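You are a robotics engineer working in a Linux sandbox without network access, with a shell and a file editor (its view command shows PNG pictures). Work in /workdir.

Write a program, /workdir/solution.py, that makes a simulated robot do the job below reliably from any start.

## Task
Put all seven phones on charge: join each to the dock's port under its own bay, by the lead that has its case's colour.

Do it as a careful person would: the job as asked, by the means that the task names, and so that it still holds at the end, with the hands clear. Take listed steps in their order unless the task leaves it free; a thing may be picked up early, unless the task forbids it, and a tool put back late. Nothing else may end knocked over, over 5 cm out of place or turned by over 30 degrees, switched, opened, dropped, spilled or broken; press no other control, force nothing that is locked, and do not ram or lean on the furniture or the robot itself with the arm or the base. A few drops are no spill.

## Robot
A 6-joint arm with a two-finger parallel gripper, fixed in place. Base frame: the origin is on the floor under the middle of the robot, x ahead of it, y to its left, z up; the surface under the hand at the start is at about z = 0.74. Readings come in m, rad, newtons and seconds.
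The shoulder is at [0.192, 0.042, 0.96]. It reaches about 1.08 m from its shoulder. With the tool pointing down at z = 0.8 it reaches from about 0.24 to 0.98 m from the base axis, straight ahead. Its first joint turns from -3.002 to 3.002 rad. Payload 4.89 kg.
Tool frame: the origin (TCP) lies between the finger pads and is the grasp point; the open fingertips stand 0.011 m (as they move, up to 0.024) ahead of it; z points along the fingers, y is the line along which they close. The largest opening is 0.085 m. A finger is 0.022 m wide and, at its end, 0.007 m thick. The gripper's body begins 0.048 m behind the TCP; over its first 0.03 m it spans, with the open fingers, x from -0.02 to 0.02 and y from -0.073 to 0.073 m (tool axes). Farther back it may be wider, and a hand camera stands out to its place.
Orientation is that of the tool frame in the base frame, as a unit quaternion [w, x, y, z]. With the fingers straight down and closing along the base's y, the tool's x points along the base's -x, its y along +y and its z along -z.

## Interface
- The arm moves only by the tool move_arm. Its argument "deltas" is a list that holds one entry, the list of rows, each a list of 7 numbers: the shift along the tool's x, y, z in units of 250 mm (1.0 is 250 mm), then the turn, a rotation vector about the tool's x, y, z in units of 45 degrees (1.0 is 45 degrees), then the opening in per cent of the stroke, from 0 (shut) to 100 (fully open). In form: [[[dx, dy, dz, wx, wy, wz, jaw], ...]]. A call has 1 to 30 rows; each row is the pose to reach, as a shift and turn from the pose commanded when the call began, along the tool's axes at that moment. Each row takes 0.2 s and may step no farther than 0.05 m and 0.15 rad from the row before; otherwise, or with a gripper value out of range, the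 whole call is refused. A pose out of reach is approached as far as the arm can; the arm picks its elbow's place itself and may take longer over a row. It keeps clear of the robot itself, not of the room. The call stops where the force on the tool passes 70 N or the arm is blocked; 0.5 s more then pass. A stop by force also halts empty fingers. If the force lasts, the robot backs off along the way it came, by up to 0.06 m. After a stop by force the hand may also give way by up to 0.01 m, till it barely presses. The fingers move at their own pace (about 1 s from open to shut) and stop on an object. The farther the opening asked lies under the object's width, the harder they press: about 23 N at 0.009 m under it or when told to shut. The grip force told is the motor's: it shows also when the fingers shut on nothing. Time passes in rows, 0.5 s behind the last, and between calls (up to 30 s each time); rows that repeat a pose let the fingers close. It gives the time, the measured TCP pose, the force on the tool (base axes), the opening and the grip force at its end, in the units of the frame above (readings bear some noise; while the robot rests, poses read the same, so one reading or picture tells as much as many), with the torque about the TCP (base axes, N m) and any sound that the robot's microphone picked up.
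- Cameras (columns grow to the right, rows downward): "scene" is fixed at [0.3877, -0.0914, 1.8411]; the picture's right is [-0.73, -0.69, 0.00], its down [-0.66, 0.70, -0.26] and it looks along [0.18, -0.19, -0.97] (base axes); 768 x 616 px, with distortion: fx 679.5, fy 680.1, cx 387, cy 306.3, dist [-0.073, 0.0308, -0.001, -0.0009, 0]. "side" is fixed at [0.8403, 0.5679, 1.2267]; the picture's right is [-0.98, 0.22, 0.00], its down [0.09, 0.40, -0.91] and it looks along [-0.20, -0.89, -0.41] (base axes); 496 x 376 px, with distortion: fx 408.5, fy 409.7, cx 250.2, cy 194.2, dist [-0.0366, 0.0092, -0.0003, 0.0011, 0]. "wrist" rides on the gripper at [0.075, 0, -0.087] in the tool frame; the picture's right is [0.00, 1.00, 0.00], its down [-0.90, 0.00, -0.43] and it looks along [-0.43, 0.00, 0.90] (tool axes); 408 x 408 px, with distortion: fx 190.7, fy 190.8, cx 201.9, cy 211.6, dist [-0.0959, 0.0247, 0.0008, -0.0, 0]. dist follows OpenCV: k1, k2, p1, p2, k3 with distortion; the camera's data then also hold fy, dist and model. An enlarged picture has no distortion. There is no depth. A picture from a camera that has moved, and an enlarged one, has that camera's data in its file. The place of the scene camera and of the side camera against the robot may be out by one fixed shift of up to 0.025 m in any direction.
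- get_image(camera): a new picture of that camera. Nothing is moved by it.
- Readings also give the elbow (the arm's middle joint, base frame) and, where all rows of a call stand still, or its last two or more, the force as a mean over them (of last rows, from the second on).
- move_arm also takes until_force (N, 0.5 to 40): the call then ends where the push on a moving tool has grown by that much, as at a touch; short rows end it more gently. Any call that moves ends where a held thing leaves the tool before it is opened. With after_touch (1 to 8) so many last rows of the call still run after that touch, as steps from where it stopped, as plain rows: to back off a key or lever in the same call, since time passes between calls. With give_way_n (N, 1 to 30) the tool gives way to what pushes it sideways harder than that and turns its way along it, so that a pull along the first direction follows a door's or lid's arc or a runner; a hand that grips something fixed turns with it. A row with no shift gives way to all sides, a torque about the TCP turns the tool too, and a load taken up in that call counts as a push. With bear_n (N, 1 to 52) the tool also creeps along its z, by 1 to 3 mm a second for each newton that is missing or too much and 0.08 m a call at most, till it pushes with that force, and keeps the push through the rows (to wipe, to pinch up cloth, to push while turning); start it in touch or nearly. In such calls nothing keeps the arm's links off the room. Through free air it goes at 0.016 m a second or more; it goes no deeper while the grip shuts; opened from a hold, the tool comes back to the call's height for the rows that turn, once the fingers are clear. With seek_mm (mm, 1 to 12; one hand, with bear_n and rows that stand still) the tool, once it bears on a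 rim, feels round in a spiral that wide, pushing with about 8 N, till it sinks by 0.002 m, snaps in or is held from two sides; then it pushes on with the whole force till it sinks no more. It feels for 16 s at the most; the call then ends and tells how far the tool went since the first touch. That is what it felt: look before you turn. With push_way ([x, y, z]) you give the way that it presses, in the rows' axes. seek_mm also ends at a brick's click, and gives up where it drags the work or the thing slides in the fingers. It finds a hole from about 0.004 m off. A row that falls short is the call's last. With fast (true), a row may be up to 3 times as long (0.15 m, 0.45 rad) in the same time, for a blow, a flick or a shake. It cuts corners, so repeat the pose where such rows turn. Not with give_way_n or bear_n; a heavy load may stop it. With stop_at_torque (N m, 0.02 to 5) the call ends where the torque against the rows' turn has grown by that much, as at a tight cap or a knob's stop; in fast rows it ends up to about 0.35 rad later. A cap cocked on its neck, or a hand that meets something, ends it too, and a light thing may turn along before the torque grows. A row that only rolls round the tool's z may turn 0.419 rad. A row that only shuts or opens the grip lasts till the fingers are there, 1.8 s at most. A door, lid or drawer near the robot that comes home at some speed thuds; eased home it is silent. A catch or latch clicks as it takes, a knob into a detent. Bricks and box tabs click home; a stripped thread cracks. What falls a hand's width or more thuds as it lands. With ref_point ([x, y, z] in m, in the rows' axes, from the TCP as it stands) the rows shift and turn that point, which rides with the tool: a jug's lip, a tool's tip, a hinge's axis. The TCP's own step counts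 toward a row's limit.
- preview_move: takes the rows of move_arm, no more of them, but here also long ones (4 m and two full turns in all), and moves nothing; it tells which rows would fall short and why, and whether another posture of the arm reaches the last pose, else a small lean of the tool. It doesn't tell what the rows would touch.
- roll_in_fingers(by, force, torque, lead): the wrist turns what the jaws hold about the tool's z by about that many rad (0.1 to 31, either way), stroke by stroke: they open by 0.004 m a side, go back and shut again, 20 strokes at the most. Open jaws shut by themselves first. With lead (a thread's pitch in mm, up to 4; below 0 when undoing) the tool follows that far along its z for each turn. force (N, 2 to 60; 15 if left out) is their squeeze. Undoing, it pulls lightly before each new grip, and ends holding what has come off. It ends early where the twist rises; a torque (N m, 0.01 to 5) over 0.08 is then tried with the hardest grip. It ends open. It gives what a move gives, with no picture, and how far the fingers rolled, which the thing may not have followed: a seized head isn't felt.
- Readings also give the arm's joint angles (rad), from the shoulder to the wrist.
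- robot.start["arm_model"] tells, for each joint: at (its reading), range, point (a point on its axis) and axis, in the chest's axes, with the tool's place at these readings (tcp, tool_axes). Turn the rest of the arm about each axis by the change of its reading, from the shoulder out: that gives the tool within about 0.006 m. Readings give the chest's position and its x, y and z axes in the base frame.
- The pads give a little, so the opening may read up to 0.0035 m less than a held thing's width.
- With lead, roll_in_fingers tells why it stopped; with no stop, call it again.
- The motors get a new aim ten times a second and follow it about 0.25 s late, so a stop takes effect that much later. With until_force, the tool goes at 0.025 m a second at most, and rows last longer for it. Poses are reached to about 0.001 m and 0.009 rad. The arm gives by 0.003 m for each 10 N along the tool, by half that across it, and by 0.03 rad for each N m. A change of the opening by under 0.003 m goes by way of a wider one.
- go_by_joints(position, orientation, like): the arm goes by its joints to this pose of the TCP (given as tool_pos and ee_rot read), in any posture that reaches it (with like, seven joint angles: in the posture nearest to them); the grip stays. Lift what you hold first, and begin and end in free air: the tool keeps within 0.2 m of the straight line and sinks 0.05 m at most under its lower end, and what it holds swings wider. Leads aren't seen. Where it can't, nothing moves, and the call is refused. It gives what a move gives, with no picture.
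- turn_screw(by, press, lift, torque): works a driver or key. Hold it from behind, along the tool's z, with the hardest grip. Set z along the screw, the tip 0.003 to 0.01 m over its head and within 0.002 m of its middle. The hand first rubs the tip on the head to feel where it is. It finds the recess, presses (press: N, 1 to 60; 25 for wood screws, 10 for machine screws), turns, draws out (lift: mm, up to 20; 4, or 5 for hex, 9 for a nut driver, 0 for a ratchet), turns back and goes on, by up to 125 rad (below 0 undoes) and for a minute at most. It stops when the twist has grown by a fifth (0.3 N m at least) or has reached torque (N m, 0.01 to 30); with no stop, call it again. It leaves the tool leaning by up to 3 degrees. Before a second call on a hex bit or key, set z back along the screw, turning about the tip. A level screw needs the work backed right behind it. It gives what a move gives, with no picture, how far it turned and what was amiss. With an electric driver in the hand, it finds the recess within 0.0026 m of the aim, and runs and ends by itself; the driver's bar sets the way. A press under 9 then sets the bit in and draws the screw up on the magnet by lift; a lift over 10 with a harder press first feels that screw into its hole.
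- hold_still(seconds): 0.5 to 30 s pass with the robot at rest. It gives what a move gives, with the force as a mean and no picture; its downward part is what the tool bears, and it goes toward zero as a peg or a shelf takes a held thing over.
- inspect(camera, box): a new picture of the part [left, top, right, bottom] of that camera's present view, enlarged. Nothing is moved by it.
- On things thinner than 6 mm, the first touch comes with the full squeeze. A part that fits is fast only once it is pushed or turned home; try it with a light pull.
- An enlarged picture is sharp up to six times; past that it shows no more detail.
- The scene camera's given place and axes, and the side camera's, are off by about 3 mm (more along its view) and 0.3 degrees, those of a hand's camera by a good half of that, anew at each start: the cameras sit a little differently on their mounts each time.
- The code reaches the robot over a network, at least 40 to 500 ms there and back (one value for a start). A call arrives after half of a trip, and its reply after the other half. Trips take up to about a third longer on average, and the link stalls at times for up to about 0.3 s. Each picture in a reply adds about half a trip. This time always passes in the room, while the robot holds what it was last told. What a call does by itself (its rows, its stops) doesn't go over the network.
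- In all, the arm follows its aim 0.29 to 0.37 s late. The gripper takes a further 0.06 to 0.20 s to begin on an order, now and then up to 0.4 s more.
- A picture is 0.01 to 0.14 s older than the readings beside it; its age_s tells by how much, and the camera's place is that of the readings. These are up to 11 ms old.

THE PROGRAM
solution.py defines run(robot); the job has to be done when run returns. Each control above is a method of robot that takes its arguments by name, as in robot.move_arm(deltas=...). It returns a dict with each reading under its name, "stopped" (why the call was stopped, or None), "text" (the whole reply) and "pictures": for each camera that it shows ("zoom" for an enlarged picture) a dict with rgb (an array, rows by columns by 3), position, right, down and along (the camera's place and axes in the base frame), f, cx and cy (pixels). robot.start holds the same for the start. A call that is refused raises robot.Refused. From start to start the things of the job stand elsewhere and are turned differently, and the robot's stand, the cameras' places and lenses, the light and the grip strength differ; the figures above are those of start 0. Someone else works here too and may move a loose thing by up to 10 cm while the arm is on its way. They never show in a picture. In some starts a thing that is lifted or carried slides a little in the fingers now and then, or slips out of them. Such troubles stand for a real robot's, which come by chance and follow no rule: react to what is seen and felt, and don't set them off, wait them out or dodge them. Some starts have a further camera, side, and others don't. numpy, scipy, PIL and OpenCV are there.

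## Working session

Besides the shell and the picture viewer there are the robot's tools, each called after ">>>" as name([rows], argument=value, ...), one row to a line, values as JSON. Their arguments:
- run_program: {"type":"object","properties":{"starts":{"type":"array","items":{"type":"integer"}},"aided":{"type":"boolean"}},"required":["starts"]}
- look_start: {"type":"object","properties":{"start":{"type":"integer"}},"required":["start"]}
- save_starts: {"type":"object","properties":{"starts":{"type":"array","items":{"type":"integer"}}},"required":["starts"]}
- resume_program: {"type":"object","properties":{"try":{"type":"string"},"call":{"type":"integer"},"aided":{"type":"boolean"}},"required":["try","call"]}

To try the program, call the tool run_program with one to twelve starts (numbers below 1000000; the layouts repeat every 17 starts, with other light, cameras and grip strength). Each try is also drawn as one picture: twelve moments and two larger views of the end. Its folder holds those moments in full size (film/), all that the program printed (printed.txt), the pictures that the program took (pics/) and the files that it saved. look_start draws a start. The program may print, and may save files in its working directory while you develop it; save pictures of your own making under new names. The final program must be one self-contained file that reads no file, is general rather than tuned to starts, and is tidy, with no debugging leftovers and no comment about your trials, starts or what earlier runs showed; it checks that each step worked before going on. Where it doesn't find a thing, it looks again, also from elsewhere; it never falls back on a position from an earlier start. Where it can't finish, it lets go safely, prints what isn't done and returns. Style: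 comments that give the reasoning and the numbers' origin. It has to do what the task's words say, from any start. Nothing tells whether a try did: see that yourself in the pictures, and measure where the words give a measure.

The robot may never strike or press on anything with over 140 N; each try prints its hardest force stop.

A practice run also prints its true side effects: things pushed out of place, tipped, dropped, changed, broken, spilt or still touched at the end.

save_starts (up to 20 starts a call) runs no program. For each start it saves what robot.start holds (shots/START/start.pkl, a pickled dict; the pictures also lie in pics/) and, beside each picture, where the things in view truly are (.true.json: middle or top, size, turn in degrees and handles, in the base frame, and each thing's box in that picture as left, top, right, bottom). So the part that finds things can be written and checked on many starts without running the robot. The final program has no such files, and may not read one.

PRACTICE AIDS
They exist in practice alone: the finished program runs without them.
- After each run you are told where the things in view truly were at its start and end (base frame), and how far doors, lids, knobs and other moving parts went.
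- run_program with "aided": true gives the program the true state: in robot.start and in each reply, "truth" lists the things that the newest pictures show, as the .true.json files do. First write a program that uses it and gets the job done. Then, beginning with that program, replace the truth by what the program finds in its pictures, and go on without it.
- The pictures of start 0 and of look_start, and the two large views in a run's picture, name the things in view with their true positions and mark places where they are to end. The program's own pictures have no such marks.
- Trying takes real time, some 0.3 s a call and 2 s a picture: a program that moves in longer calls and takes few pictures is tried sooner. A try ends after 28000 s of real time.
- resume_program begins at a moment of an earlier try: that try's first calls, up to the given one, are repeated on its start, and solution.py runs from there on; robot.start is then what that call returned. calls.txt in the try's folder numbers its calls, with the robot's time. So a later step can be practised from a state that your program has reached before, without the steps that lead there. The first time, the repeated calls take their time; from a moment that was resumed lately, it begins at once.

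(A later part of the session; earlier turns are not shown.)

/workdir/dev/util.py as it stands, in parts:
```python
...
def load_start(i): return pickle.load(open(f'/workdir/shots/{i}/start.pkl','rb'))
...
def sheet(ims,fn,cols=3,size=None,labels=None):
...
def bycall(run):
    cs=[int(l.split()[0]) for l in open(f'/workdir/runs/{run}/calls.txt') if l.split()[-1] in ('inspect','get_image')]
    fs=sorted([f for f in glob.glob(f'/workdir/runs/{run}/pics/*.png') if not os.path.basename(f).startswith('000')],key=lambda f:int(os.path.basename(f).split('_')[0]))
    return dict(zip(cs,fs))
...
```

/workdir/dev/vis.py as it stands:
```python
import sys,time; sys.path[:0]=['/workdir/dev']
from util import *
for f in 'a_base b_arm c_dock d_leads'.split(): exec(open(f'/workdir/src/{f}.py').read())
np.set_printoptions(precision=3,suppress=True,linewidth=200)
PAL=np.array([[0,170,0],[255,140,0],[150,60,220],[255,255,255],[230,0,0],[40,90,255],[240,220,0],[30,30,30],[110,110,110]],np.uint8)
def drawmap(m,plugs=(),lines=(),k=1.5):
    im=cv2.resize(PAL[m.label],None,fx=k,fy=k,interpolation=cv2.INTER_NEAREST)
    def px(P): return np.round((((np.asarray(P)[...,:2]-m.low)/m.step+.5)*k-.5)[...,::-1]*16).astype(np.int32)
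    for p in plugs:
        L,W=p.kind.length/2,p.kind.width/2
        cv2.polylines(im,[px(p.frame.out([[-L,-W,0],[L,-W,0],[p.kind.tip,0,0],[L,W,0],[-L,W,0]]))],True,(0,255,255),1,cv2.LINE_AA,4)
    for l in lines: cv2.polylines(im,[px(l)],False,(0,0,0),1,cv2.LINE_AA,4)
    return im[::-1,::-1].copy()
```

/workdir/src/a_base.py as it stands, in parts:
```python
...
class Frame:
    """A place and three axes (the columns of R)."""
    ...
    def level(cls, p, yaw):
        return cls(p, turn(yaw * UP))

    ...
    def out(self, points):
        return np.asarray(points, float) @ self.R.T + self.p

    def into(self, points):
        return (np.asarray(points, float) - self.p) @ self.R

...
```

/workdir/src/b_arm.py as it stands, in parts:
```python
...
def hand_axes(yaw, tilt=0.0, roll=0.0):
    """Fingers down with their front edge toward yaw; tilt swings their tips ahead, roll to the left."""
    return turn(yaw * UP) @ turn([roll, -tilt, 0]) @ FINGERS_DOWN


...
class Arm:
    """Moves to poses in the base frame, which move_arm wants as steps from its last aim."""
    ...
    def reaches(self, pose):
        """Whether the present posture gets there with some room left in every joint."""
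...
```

>>> run_program(starts=[1])

```text
start 1: the program ran to its end; ended at 19 s after 11 calls; force stops 0; side effects: none; picture: runs/013_start1/film.png
truly, at the start (base frame, m): green charging lead middle [0.498, -0.152, 0.742]; green wide plug middle [0.556, -0.237, 0.744], turned -133.0 degrees; green small plug middle [0.586, -0.205, 0.743], turned -133.0 degrees; orange charging lead middle [0.595, -0.017, 0.743]; orange wide plug middle [0.685, -0.068, 0.744], turned -107.0 degrees; orange small plug middle [0.699, -0.025, 0.743], turned -107.0 degrees; purple charging lead middle [0.593, -0.06, 0.743]; purple wide plug middle [0.615, -0.16, 0.744], turned -154.0 degrees; purple small plug middle [0.655, -0.142, 0.743], turned -154.0 degrees; white charging lead middle [0.338, -0.298, 0.742]; white wide plug middle [0.41, -0.373, 0.744], turned -124.0 degrees; white small plug middle [0.434, -0.336, 0.743], turned -124.0 degrees; red charging lead middle [0.434, -0.259, 0.742]; red wide plug middle [0.505, -0.334, 0.744], turned -124.0 degrees; red small plug middle [0.529, -0.298, 0.743], turned -124.0 degrees; blue charging lead middle [0.207, -0.428, 0.742]
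truly, at the end (base frame, m): green charging lead middle [0.498, -0.152, 0.742]; green wide plug middle [0.556, -0.237, 0.744], turned -133.0 degrees; green small plug middle [0.586, -0.205, 0.743], turned -133.0 degrees; orange charging lead middle [0.595, -0.017, 0.743]; orange wide plug middle [0.685, -0.068, 0.744], turned -107.0 degrees; orange small plug middle [0.699, -0.025, 0.743], turned -107.0 degrees; purple charging lead middle [0.593, -0.06, 0.743]; purple wide plug middle [0.615, -0.16, 0.744], turned -154.0 degrees; purple small plug middle [0.655, -0.142, 0.743], turned -154.0 degrees; white charging lead middle [0.338, -0.298, 0.742]; white wide plug middle [0.41, -0.373, 0.744], turned -124.0 degrees; white small plug middle [0.434, -0.336, 0.743], turned -124.0 degrees; red charging lead middle [0.434, -0.259, 0.742]; red wide plug middle [0.505, -0.334, 0.744], turned -124.0 degrees; red small plug middle [0.529, -0.298, 0.743], turned -124.0 degrees; blue charging lead middle [0.207, -0.428, 0.742]
a | ['tool_pos: [0.6001, -0.3995, 1.0021]', 'joint angles: [-0.84, 0.436, 0.0, 1.395, 1.829, 1.566, -0.038]', "joints allow a turn about the tool's z of: [2.967, -2.967]"]
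far | ['tool_pos: [0.7815, -0.5036, 0.9975]', 'joint angles: [-0.763, 1.206, 0.0, 0.035, 1.248, 1.571, 0.038]', 'out of reach, approached as far as the arm can: row 6 (row 6: joint 3 at its end (1 is at the shoulder); short by 0.032 m and 0.0 rad)', "joints allow a turn about the tool's z of: [2.967, -2.967]"]
rest | ['tool_pos: [0.7813, -0.5036, 0.9971]', 'mean force: [-0.26, -0.09, 0.16]', 'joint angles: [-0.763, 1.206, 0.0, 0.035, 1.246, 1.571, 0.038]', "joints allow a turn about the tool's z of: [2.967, -2.967]"]
back | ['tool_pos: [0.6808, -0.5026, 1.0009]', 'joint angles: [-0.85, 0.766, 0.0, 0.866, 1.639, 1.567, -0.051]', "joints allow a turn about the tool's z of: [2.967, -2.967]"]
joints | ['tool_pos: [0.3, -0.3497, 1.0002]', 'joint angles: [-1.293, -0.155, 0.0, 2.086, 1.934, 1.567, -1.293]']
near | ['tool_pos: [0.1023, -0.2003, 0.9487]', 'joint angles: [-2.075, -0.911, 0.0, 2.559, 1.646, 1.573, -2.876]', "joints allow a turn about the tool's z of: [0.873, -0.175]"]
rest | ['tool_pos: [0.1021, -0.2004, 0.9491]', 'mean force: [-0.35, -0.25, -0.03]', 'joint angles: [-2.068, -0.908, 0.0, 2.557, 1.649, 1.576, -2.869]', "joints allow a turn about the tool's z of: [0.873, -0.175]"]
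back | ['tool_pos: [0.2017, -0.3021, 0.9498]', 'joint angles: [-1.539, -0.353, 0.0, 2.361, 2.002, 1.58, -2.34]', "joints allow a turn about the tool's z of: [5.411, -0.698]"]
ok | ['tool_pos: [0.2511, -0.3492, 0.9491]', 'joint angles: [-1.408, -0.159, 0.0, 2.231, 2.065, 1.578, -2.211]', "joints allow a turn about the tool's z of: [5.236, -0.698]"]
lean | ['tool_pos: [0.2104, -0.3085, 0.8738]', 'joint angles: [-1.85, -0.389, 0.0, 2.78, 2.627, 1.164, -2.599]', "out of reach, approached as far as the arm can: row 4 (row 4: the arm would meet the robot's body; short by 0.003 m and 0.017 rad)", "joints allow a turn about the tool's z of: [5.585, -0.349]"]
ok | ['tool_pos: [0.2485, -0.3514, 0.95]', 'joint angles: [-1.417, -0.159, 0.0, 2.227, 2.065, 1.578, -2.22]', "joints allow a turn about the tool's z of: [5.236, -0.698]"]
[[-2.96706, 2.96706], [-1.65806, 1.95477], [0.0, 0.0], [0.03491, 2.86234], [-1.15192, 4.76475], [-2.96706, 2.96706], [-3.05433, 3.05433]]
```

```bash
cd /tmp; cat > a.py <<'E'
exec(open('/workdir/dev/vis.py').read())
D=pickle.load(open('/workdir/dev/docks.pkl','rb'))
class R: pass
for s in list(range(17))+[17,26,34]:
    r=R(); r.start=load_start(s); a=Arm(r); d=Frame.level(*D[s%17]); sh=a.chest.out(a.model['point'][0])
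    def lim(x,z,yaw,sgn,tilt=0):
        y=0
        while abs(y)<1.2 and a.reaches(d*Frame([x,y,z],hand_axes(yaw,tilt))): y+=sgn*.02
        return round(y-sgn*.02,2)
    print(s,sh,a.chest.out(a.model['point'][1])[2].round(2),d.into(sh)[:2],'hang',[lim(-.04,.24,w*np.pi/2,g) for w in (1,-1) for g in (1,-1)],'apex',[lim(-.24,.024,w*np.pi/2,-1) for w in (1,-1)],'port',[lim(-.02,.045,0,g,.087) for g in (1,-1)])
E
python3 a.py
```

```text
0 [0.06 0.   0.96] 0.96 [-0.646 -0.201] hang [0.42, -0.82, 0.42, -0.82] apex [-1.02, -1.02] port [0.48, -0.88]
1 [ 0.06 -0.    0.96] 0.96 [-0.602 -0.105] hang [0.56, -0.76, 0.56, -0.76] apex [-0.94, -0.94] port [0.6, -0.82]
2 [0.06 0.   0.96] 0.96 [-0.735 -0.219] hang [0.3, -0.74, 0.3, -0.74] apex [-0.98, -0.98] port [0.36, -0.8]
3 [0.06 0.   0.96] 0.96 [-0.634 -0.137] hang [0.5, -0.76, 0.5, -0.76] apex [-0.96, -0.96] port [0.54, -0.82]
4 [0.06 0.   0.96] 0.96 [-0.719 -0.152] hang [0.38, -0.68, 0.38, -0.7] apex [-0.92, -0.92] port [0.46, -0.76]
5 [ 0.06 -0.    0.96] 0.96 [-0.638 -0.151] hang [0.48, -0.78, 0.48, -0.78] apex [-0.96, -0.96] port [0.54, -0.84]
6 [0.06 0.   0.96] 0.96 [-0.713 -0.216] hang [0.32, -0.76, 0.32, -0.76] apex [-0.98, -0.98] port [0.4, -0.82]
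7 [ 0.06 -0.    0.96] 0.96 [-0.747 -0.192] hang [0.3, -0.7, 0.3, -0.7] apex [-0.94, -0.94] port [0.38, -0.76]
8 [0.06 0.   0.96] 0.96 [-0.754 -0.199] hang [0.3, -0.7, 0.3, -0.7] apex [-0.94, -0.94] port [0.36, -0.76]
9 [ 0.06 -0.    0.96] 0.96 [-0.708  0.152] hang [0.7, -0.4, 0.7, -0.4] apex [-0.62, -0.62] port [0.76, -0.46]
10 [ 0.06 -0.    0.96] 0.96 [-0.697 -0.203] hang [0.36, -0.76, 0.36, -0.76] apex [-0.98, -0.98] port [0.42, -0.82]
11 [ 0.06 -0.    0.96] 0.96 [-0.65  -0.165] hang [0.44, -0.78, 0.44, -0.78] apex [-0.98, -0.98] port [0.5, -0.84]
12 [ 0.06 -0.    0.96] 0.96 [-0.716 -0.072] hang [0.48, -0.62, 0.48, -0.62] apex [-0.84, -0.84] port [0.54, -0.68]
13 [0.06 0.   0.96] 0.96 [-0.758 -0.198] hang [0.28, -0.68, 0.28, -0.68] apex [-0.94, -0.94] port [0.36, -0.76]
14 [ 0.06 -0.    0.96] 0.96 [-0.7   -0.125] hang [0.44, -0.68, 0.44, -0.68] apex [-0.9, -0.9] port [0.5, -0.74]
15 [ 0.06 -0.    0.96] 0.96 [-0.745 -0.159] hang [0.34, -0.66, 0.34, -0.66] apex [-0.92, -0.92] port [0.42, -0.74]
16 [ 0.06 -0.    0.96] 0.96 [-0.661 -0.111] hang [0.5, -0.72, 0.5, -0.72] apex [-0.92, -0.92] port [0.54, -0.78]
17 [ 0.06 -0.    0.96] 0.96 [-0.646 -0.201] hang [0.42, -0.82, 0.42, -0.82] apex [-1.02, -1.02] port [0.48, -0.88]
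26 [0.06 0.   0.96] 0.96 [-0.709  0.152] hang [0.7, -0.4, 0.7, -0.4] apex [-0.62, -0.62] port [0.76, -0.46]
34 [0.06 0.   0.96] 0.96 [-0.646 -0.201] hang [0.42, -0.82, 0.42, -0.82] apex [-1.02, -1.02] port [0.48, -0.88]
```

```bash
cd /workdir; python3 - <<'E'
import sys; sys.path[:0]=['/workdir/dev']
from util import *
ims=[cv2.resize(cv2.imread(sorted(glob.glob(f'/workdir/runs/011_start{s}/map_*'))[1])[:,:,::-1],None,fx=.7,fy=.7,interpolation=cv2.INTER_AREA) for s in (0,1,4,6,10,12)]
ims+= [cv2.resize(load_start(s)['pictures']['side']['rgb'],(434,329))[:323] for s in (0,)]
B=bycall('011_start10'); k=list(B)
ims+=[np.hstack([cv2.resize(cv2.imread(B[k[i]])[:,:,::-1],(289,289)) for i in (11,12,14)])]
sheet(ims,'s',2)
E
```

```text
(no output)
```

View /workdir/v/s.png

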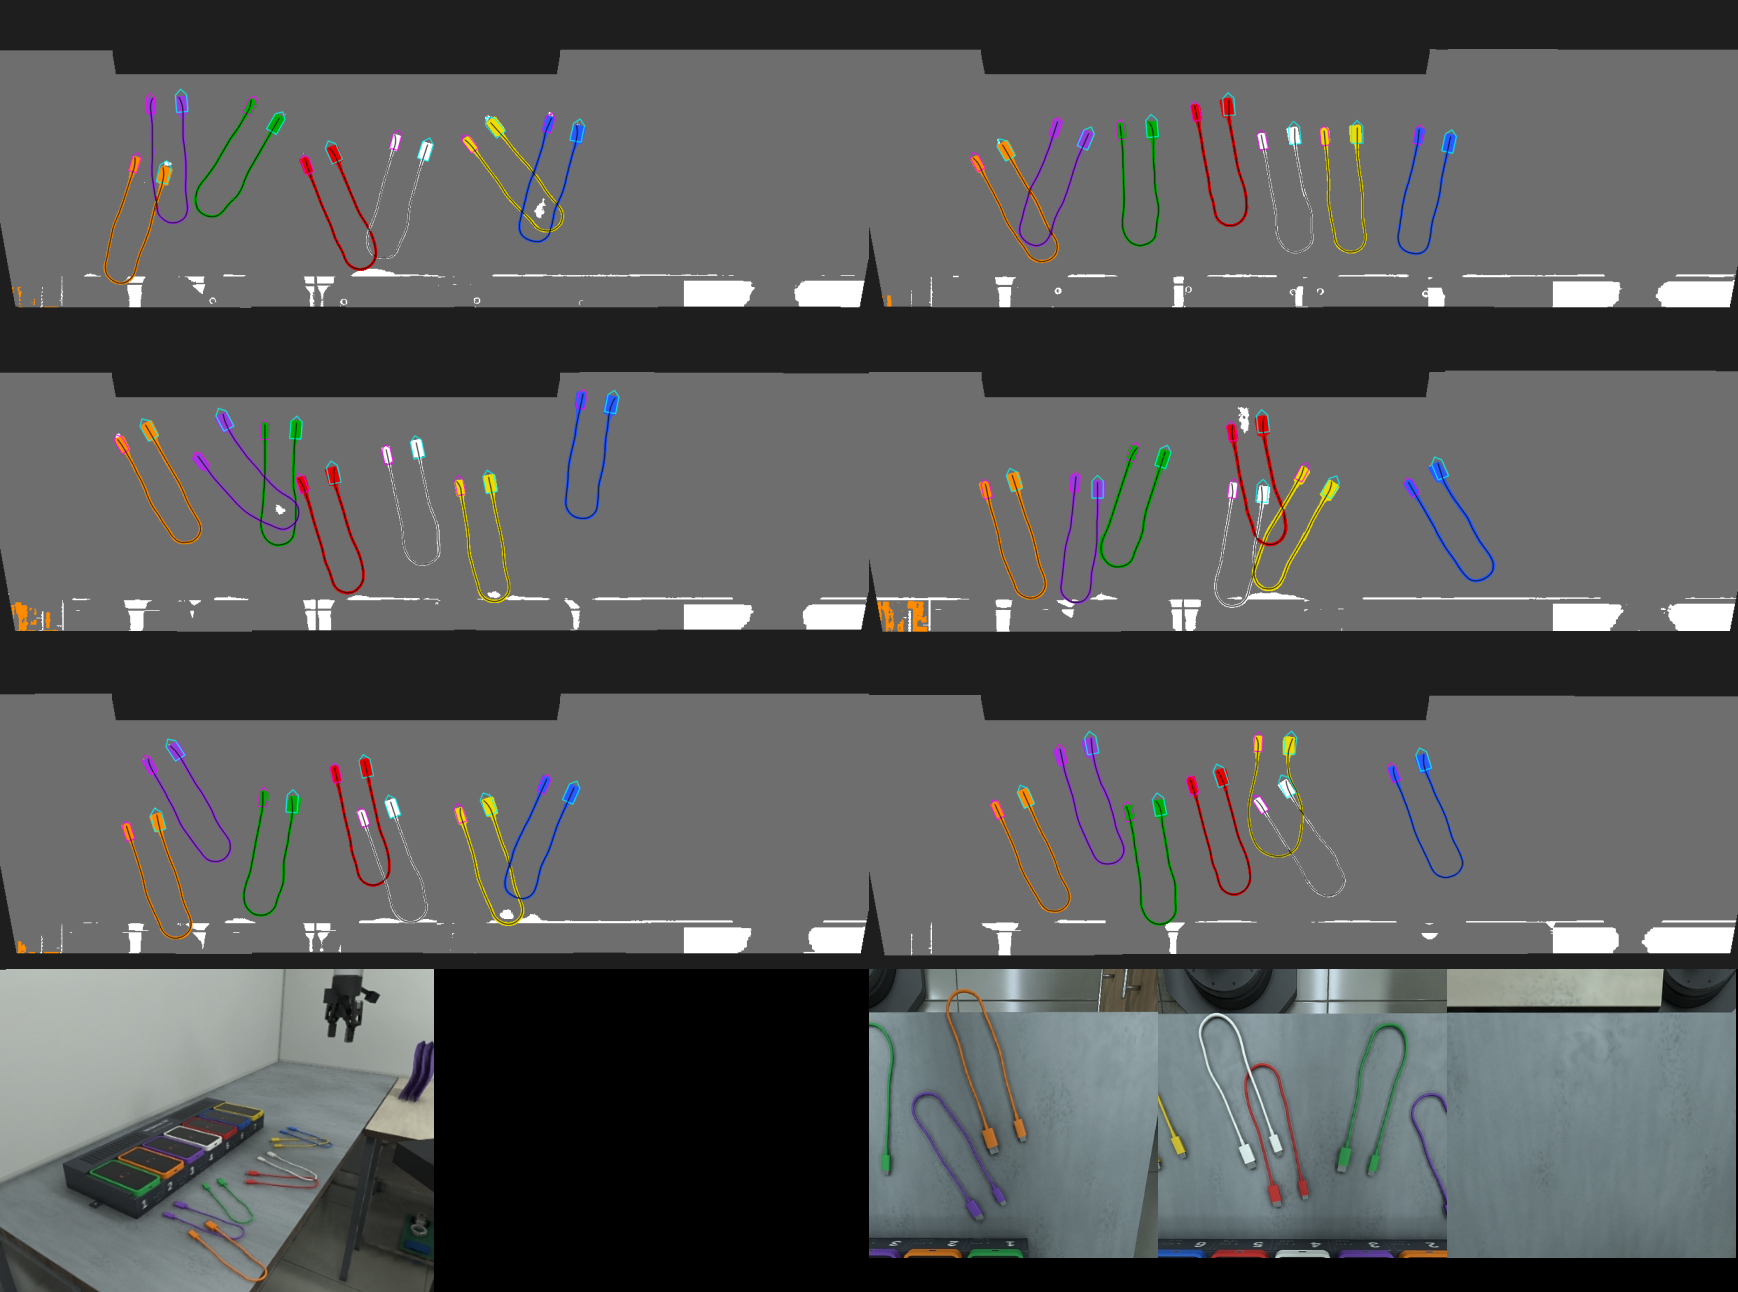

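```bash
cd /workdir && ls && cat build.sh && wc -l src/*.py && cat src/a_base.py src/b_arm.py
```

```text
__pycache__
build.sh
dev
pics
runs
shots
solution.py
src
start0
v
#!/bin/bash
cd /workdir
if [ "$1" = final ]; then cat src/*.py | grep -v '#DBG' > solution.py; else cat src/*.py > solution.py; fi
python3 -m py_compile solution.py && wc -l solution.py
  177 src/a_base.py
  175 src/b_arm.py
   89 src/c_dock.py
  258 src/d_leads.py
  315 src/e_job.py
    9 src/y_debug.py
 1023 total
"""Put seven phones on charge: wide plug into the dock's port, small plug into the phone."""
import cv2
import numpy as np
from scipy import ndimage
from scipy.optimize import least_squares, minimize
from scipy.spatial.distance import cdist
from scipy.spatial.transform import Rotation

UP = np.array([0.0, 0.0, 1.0])
np.set_printoptions(precision=2, suppress=True, linewidth=200)  #DBG
STATE = {'calls': 0}  #DBG
def note(*a):  #DBG
    with open('log.txt', 'a') as f: print('[%d]' % STATE['calls'], *a, file=f)  #DBG
TABLE_GUESS = 0.74      # given with the task; a touch measures it

# The dock, measured in enlarged pictures. Its frame has the origin on the table under the
# middle of the front face, x into the dock and y to the left of someone who faces it.
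BAYS = 7
BAY_PITCH = 0.088
DOCK_HALF, DOCK_DEPTH, DOCK_HEIGHT = 0.312, 0.24, 0.067     # height with the phones
PHONE_HALF, PHONE_LENGTH, PHONE_RIM = 0.0395, 0.160, 0.006
PORT_AT = np.array([0.0, -0.030, 0.025])        # from the middle of its bay
SOCKET_AT = np.array([-0.002, 0.0, 0.060])


def bay_middle(bay):
    return np.array([0.0, ((BAYS - 1) / 2 - bay) * BAY_PITCH, 0.0])


def heading(yaw):
    return np.array([np.cos(yaw), np.sin(yaw), 0.0])


def wrap(angle):
    return (angle + np.pi) % (2 * np.pi) - np.pi


def turn(vector):
    return Rotation.from_rotvec(vector).as_matrix()


def turn_between(a, b):
    """Rotation vector that takes the axes a to the axes b, in the frame they are given in."""
    return Rotation.from_matrix(b @ a.T).as_rotvec()


class Frame:
    """A place and three axes (the columns of R)."""

    def __init__(self, p, R):
        self.p, self.R = np.array(p, float), np.array(R, float)

    @classmethod
    def level(cls, p, yaw):
        return cls(p, turn(yaw * UP))

    @property
    def yaw(self):
        return np.arctan2(self.R[1, 0], self.R[0, 0])

    def out(self, points):
        return np.asarray(points, float) @ self.R.T + self.p

    def into(self, points):
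        return (np.asarray(points, float) - self.p) @ self.R

    def __mul__(self, other):
        return Frame(self.out(other.p), self.R @ other.R)

    def inverse(self):
        return Frame(-self.p @ self.R, self.R.T)


class View:
    """A picture with its camera. mount: shift and turn of the camera from its given place."""

    def __init__(self, picture, mount=np.zeros(6)):
        self.rgb = np.asarray(picture["rgb"], np.float32)
        axes = np.array([picture[k] for k in ("right", "down", "along")], float).T
        self.given = Frame(picture["position"], Rotation.from_matrix(axes).as_matrix())
        self.f = np.array([picture["f"], picture.get("fy", picture["f"])], float)
        self.centre = np.array([picture["cx"], picture["cy"]], float)
        self.dist = picture.get("dist")
        self.remount(mount)

    def remount(self, mount):
        self.camera = self.given * Frame(mount[:3], turn(mount[3:]))

    def project(self, points):
        q = self.camera.into(points)
        depth = np.maximum(q[..., 2], 1e-6)
        x, y = np.clip(q[..., 0] / depth, -3, 3), np.clip(q[..., 1] / depth, -3, 3)
        if self.dist is not None:
            k1, k2, p1, p2, k3 = self.dist
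            r2 = x * x + y * y
            s = 1 + r2 * (k1 + r2 * (k2 + r2 * k3))
            x, y = (x * s + 2 * p1 * x * y + p2 * (r2 + 2 * x * x),
                    y * s + 2 * p2 * x * y + p1 * (r2 + 2 * y * y))
        return np.stack([x, y], -1) * self.f + self.centre

    def sample(self, points, image=None):
        """Colours at a grid of points in the room, and which of the points are in view."""
        uv = self.project(points).astype(np.float32)
        rows, cols = self.rgb.shape[:2]
        seen = (uv >= 0).all(-1) & (uv[..., 0] <= cols - 1) & (uv[..., 1] <= rows - 1)
        return cv2.remap(self.rgb if image is None else image, uv[..., 0], uv[..., 1],
                         cv2.INTER_LINEAR, borderMode=cv2.BORDER_REPLICATE), seen


def span(low, high, step):
    return np.arange(low, high + step / 2, step)


def grid(xs, ys, z):
    """Points of a level grid; x runs along the rows' index and y along the columns'."""
    x, y = np.meshgrid(xs, ys, indexing="ij")
    return np.stack([x, y, np.full_like(x, z)], -1)


def blur(image, sigma):
    return cv2.GaussianBlur(image, (0, 0), sigma)


# ---------------------------------------------------------------- finding the dock

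def dock_pattern(step):
    """The dock from above: bright rims round dark screens, a dark back, the table around."""
    xs, ys = span(-0.03, DOCK_DEPTH + 0.03, step), span(-DOCK_HALF - 0.03, DOCK_HALF + 0.03, step)
    x, y = np.meshgrid(span(xs[0], xs[-1], step / 3), span(ys[0], ys[-1], step / 3), indexing="ij")
    pattern = np.where((x > -0.01) & (x < DOCK_DEPTH) & (abs(y) < DOCK_HALF), 0.2, 0.6)
    across = abs((y + BAY_PITCH / 2) % BAY_PITCH - BAY_PITCH / 2)
    inset = np.minimum(PHONE_HALF - across, PHONE_LENGTH / 2 - abs(x - SOCKET_AT[0] - PHONE_LENGTH / 2))
    inset[abs(y) > BAYS * BAY_PITCH / 2] = -1
    pattern[inset > 0] = 1.0
    pattern[inset > PHONE_RIM] = 0.0
    return blur(pattern.astype(np.float32), 3)[::3, ::3].copy(), np.array([xs[0], ys[0], 0.0])


def find_dock(view, table_heights, around=None, hidden_below=None):
    """Best match of the dock's top in a picture: (correlation, the dock's frame).

    The picture is laid out on the plane of the phones' tops for each turn of the dock.
    """
    value = np.log(view.rgb.max(-1) + 8)
    value = np.clip(value - np.median(value), -1.2, 0.5)
    if hidden_below is not None:
        value[hidden_below:] = -0.6
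    best = (-1.0, None)

    def search(best, step, middle, reach, yaws, heights):
        pattern, corner = dock_pattern(step)
        xs = span(corner[0] - reach, DOCK_DEPTH + 0.03 + reach, step)
        ys = span(corner[1] - reach, -corner[1] + reach, step)
        points = grid(xs, ys, DOCK_HEIGHT)
        for z in heights:
            for yaw in yaws:
                frame = Frame.level([middle[0], middle[1], z], yaw)
                top, seen = view.sample(frame.out(points), value)
                top[~seen] = -0.3
                match = cv2.matchTemplate(blur(top, 0.8), pattern, cv2.TM_CCOEFF_NORMED)
                i, j = np.unravel_index(match.argmax(), match.shape)
                origin = frame.out(np.array([xs[i], ys[j], 0.0]) - corner)
                # the ports face the robot's side of the table
                if match[i, j] > best[0] and origin @ heading(yaw) > 0:
                    best = (float(match[i, j]), Frame.level(origin, yaw))
        return best

    if around is None:
        # anywhere within the arm's reach
        best = search(best, 0.008, np.zeros(2), 1.0, np.radians(np.arange(-180, 180, 4)), table_heights[:1])
    else:
        best = search(best, 0.006, around.p, 0.2, around.yaw + np.radians(span(-21, 21, 3)), table_heights[:1])
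    if best[1] is None:
        return best
    rough = best[1]
    return search((-1.0, rough), 0.003, rough.p, 0.10 if len(table_heights) > 1 else 0.03,
                  rough.yaw + np.radians(span(-4, 4, 0.5)), table_heights)


# ---------------------------------------------------------------- the arm

FINGER_TIP = 0.024      # the nearly shut fingers end this far ahead of the TCP
PAD_HALF = 0.011
FULL_OPENING = 0.085
ROW_TIME = 0.2
CLEAR_ROWS = 235        # the gripper hides the wrist picture below this row
FINGERS_DOWN = np.diag([-1.0, 1.0, -1.0])


def hand_axes(yaw, tilt=0.0, roll=0.0):
    """Fingers down with their front edge toward yaw; tilt swings their tips ahead, roll to the left."""
    return turn(yaw * UP) @ turn([roll, -tilt, 0]) @ FINGERS_DOWN


def hand_angles(R):
    """The reverse of hand_axes."""
    x, y, z, w = Rotation.from_matrix(R @ FINGERS_DOWN).as_quat()
    yaw = wrap(2 * np.arctan2(z, w))
    swing = Rotation.from_matrix(turn(-yaw * UP) @ R @ FINGERS_DOWN).as_rotvec()
    return np.array([yaw, -swing[1], swing[0]])


class Arm:
    """Moves to poses in the base frame, which move_arm wants as steps from its last aim."""

    def __init__(self, robot):
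        self.robot, self.reply = robot, robot.start
        self.aim = self.pose
        self.doubt = 0.0005 ** 2        # variance of our idea of the aim
        self.opening = FULL_OPENING
        self.heard = ""
        self.mount = np.zeros(6)
        self.lens = View(robot.start["pictures"]["wrist"])
        self.camera_on_hand = self.pose.inverse() * self.lens.given
        self.model = {k: np.array(v, float) for k, v in robot.start["arm_model"].items()}
        self.chest = Frame(robot.start["chest position"], np.array(robot.start["chest axes"]).T)

    @property
    def pose(self):
        w, x, y, z = self.reply["ee_rot"]
        return Frame(self.reply["tool_pos"], Rotation.from_quat([x, y, z, w]).as_matrix())

    @property
    def force(self):
        return np.array(self.reply.get("mean force", self.reply["ft_force"]), float)

    @property
    def gap(self):
        return self.reply["finger_gap"]

    def _forward(self, angles):
        m, frame = self.model, self.chest
        for point, axis, change in zip(m["point"], m["axis"], angles - m["at"]):
            R = turn(axis * change)
            frame = frame * Frame(point - R @ point, R)
        return frame * Frame(m["tcp"], m["tool_axes"].T)

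    def reaches(self, pose):
        """Whether the present posture gets there with some room left in every joint."""
        low, high = self.model["range"].T.copy()
        free = high > low
        low, high = low[free] + 0.06, high[free] - 0.06
        low[2] += 0.25      # a nearly straight elbow places the hand badly
        angles = np.array(self.reply["joint angles"], float)
        guess = angles[free]
        guess[0] += wrap(np.arctan2(pose.p[1], pose.p[0]) - np.arctan2(self.aim.p[1], self.aim.p[0]))
        guess[-1] = wrap(guess[0] - hand_angles(pose.R)[0])

        def miss(q):
            angles[free] = q
            got = self._forward(angles)
            return np.r_[got.p - pose.p, 0.3 * turn_between(got.R, pose.R)]

        fit = least_squares(miss, np.clip(guess, low + 0.01, high - 0.01), bounds=(low, high),
                            xtol=1e-4, ftol=1e-4, max_nfev=25)
        return np.linalg.norm(fit.fun) < 0.001

    @staticmethod
    def _angles(pose):
        """The hand's angles, with the yaw unwrapped so that no turn leads through the last joint's stop."""
        angles = hand_angles(pose.R)
        outward = np.arctan2(pose.p[1], pose.p[0]) - 0.25
        angles[0] = outward + wrap(angles[0] - outward)
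        return angles

    def _path(self, start, goal, speed):
        first, last = self._angles(start), self._angles(goal)
        # a row may turn 0.15 rad
        count = int(np.ceil(max(np.linalg.norm(goal.p - start.p) / (speed * ROW_TIME),
                                np.linalg.norm(last - first) / 0.125, 1e-3)))
        return [Frame(start.p + s * (goal.p - start.p), hand_axes(*(first + s * (last - first))))
                for s in np.arange(1, count) / count] + [goal]

    def move(self, *legs, opening=None, rest=0, **options):
        """Run along legs of (pose, speed in m/s). Returns why it was stopped, or None."""
        if opening is not None:
            self.opening = opening
        path = []
        for goal, speed in legs:
            path += self._path(path[-1] if path else self.aim, goal, speed)
        path += [path[-1] if path else self.aim] * (rest if path else max(rest, 1))
        self.heard = ""
        while path:
            # 30 rows to a call, and under half a turn, where a rotation vector would flip
            count = 1
            while count < min(30, len(path)) and np.linalg.norm(turn_between(self.aim.R, path[count].R)) < 2.8:
                count += 1
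            part, path = path[:count], path[count:]
            stopped = self._send(part, options)
            if stopped:
                return stopped
        return None

    def _send(self, path, options):
        start = self.aim
        rows = [[*(start.into(f.p) / 0.25), *(start.R.T @ turn_between(start.R, f.R) / (np.pi / 4)),
                 100 * self.opening / FULL_OPENING] for f in path]
        self.reply = self.robot.move_arm(deltas=[np.round(rows, 6).tolist()], **options)
        self.heard += str(self.reply.get("heard", ""))
        STATE['calls'] += 1  #DBG
        if self.reply["stopped"] or self.heard: note('    >', self.reply["stopped"], '|', self.heard, '|', self.force)  #DBG
        stopped, pose = self.reply["stopped"], self.pose
        points = np.array([start.p] + [f.p for f in path])
        steps = np.linalg.norm(np.diff(points, axis=0), axis=1)
        if stopped and "row's line" in stopped:
            # the aim stays on the path, as far along as the hand got
            shares = np.linspace(0, 1, 41)[:, None, None]
            line = points[:-1] + shares * np.diff(points, axis=0)
            k, row = np.unravel_index(np.linalg.norm(line - pose.p, axis=-1).argmin(), line.shape[:2])
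            self.aim = Frame(line[k, row], min(path, key=lambda f: np.linalg.norm(turn_between(f.R, pose.R))).R)
            self.doubt += 0.0005 ** 2
        elif stopped or "bear_n" in options or np.linalg.norm(pose.p - path[-1].p) > 0.015:
            self.aim, self.doubt = pose, 0.001 ** 2
        else:
            self.aim = path[-1]
            self.doubt += (0.001 * steps.sum()) ** 2
            if np.linalg.norm(self.force) < 2 and steps.sum() > 0.003:
                # The free hand scatters round the true aim: 0.4 mm after slow rows, 1.3 mm after
                # quick ones. Averaging these misses keeps our idea of the aim from drifting.
                scatter = 0.0004 if steps[steps > 0][-1] < 0.0025 else 0.0013
                gain = self.doubt / (self.doubt + scatter ** 2)
                self.doubt *= 1 - gain
                self.aim = Frame(self.aim.p + gain * (pose.p - self.aim.p),
                                 turn(0.05 * turn_between(self.aim.R, pose.R)) @ self.aim.R)
        return stopped

    def shifted(self, by):
        return Frame(self.aim.p + by, self.aim.R)

    def look(self, points=None):
        """A wrist picture, enlarged to just take in these points if there are any."""
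        STATE['calls'] += 1  #DBG
        if points is None:
            return View(self.robot.get_image(camera="wrist")["pictures"]["wrist"], self.mount)
        self.lens.camera = self.pose * self.camera_on_hand
        uv = self.lens.project(points).reshape(-1, 2)
        size = self.lens.rgb.shape[1]
        half = np.clip(np.ptp(uv, axis=0).max() / 2, size / 12, size / 2)       # sharp up to six times
        middle = np.clip((uv.min(0) + uv.max(0)) / 2, half, size - half)
        box = [int(round(v)) for v in np.r_[middle - half, middle + half]]
        return View(self.robot.inspect(camera="wrist", box=box)["pictures"]["zoom"], self.mount)

    def viewpoint(self, place, yaw, tilt):
        """The pose that puts the camera at this place, or as near to it as the arm reaches."""
        R = hand_axes(yaw, tilt)
        pose = Frame(place - R @ self.camera_on_hand.p, R)
        outward = heading(np.arctan2(place[1], place[0]))
        way = outward if np.hypot(*pose.p[:2]) < 0.6 else -outward
        for back in span(0, 0.3, 0.015):
            if self.reaches(Frame(pose.p + back * way, R)):
                return Frame(pose.p + back * way, R)
        return None
```

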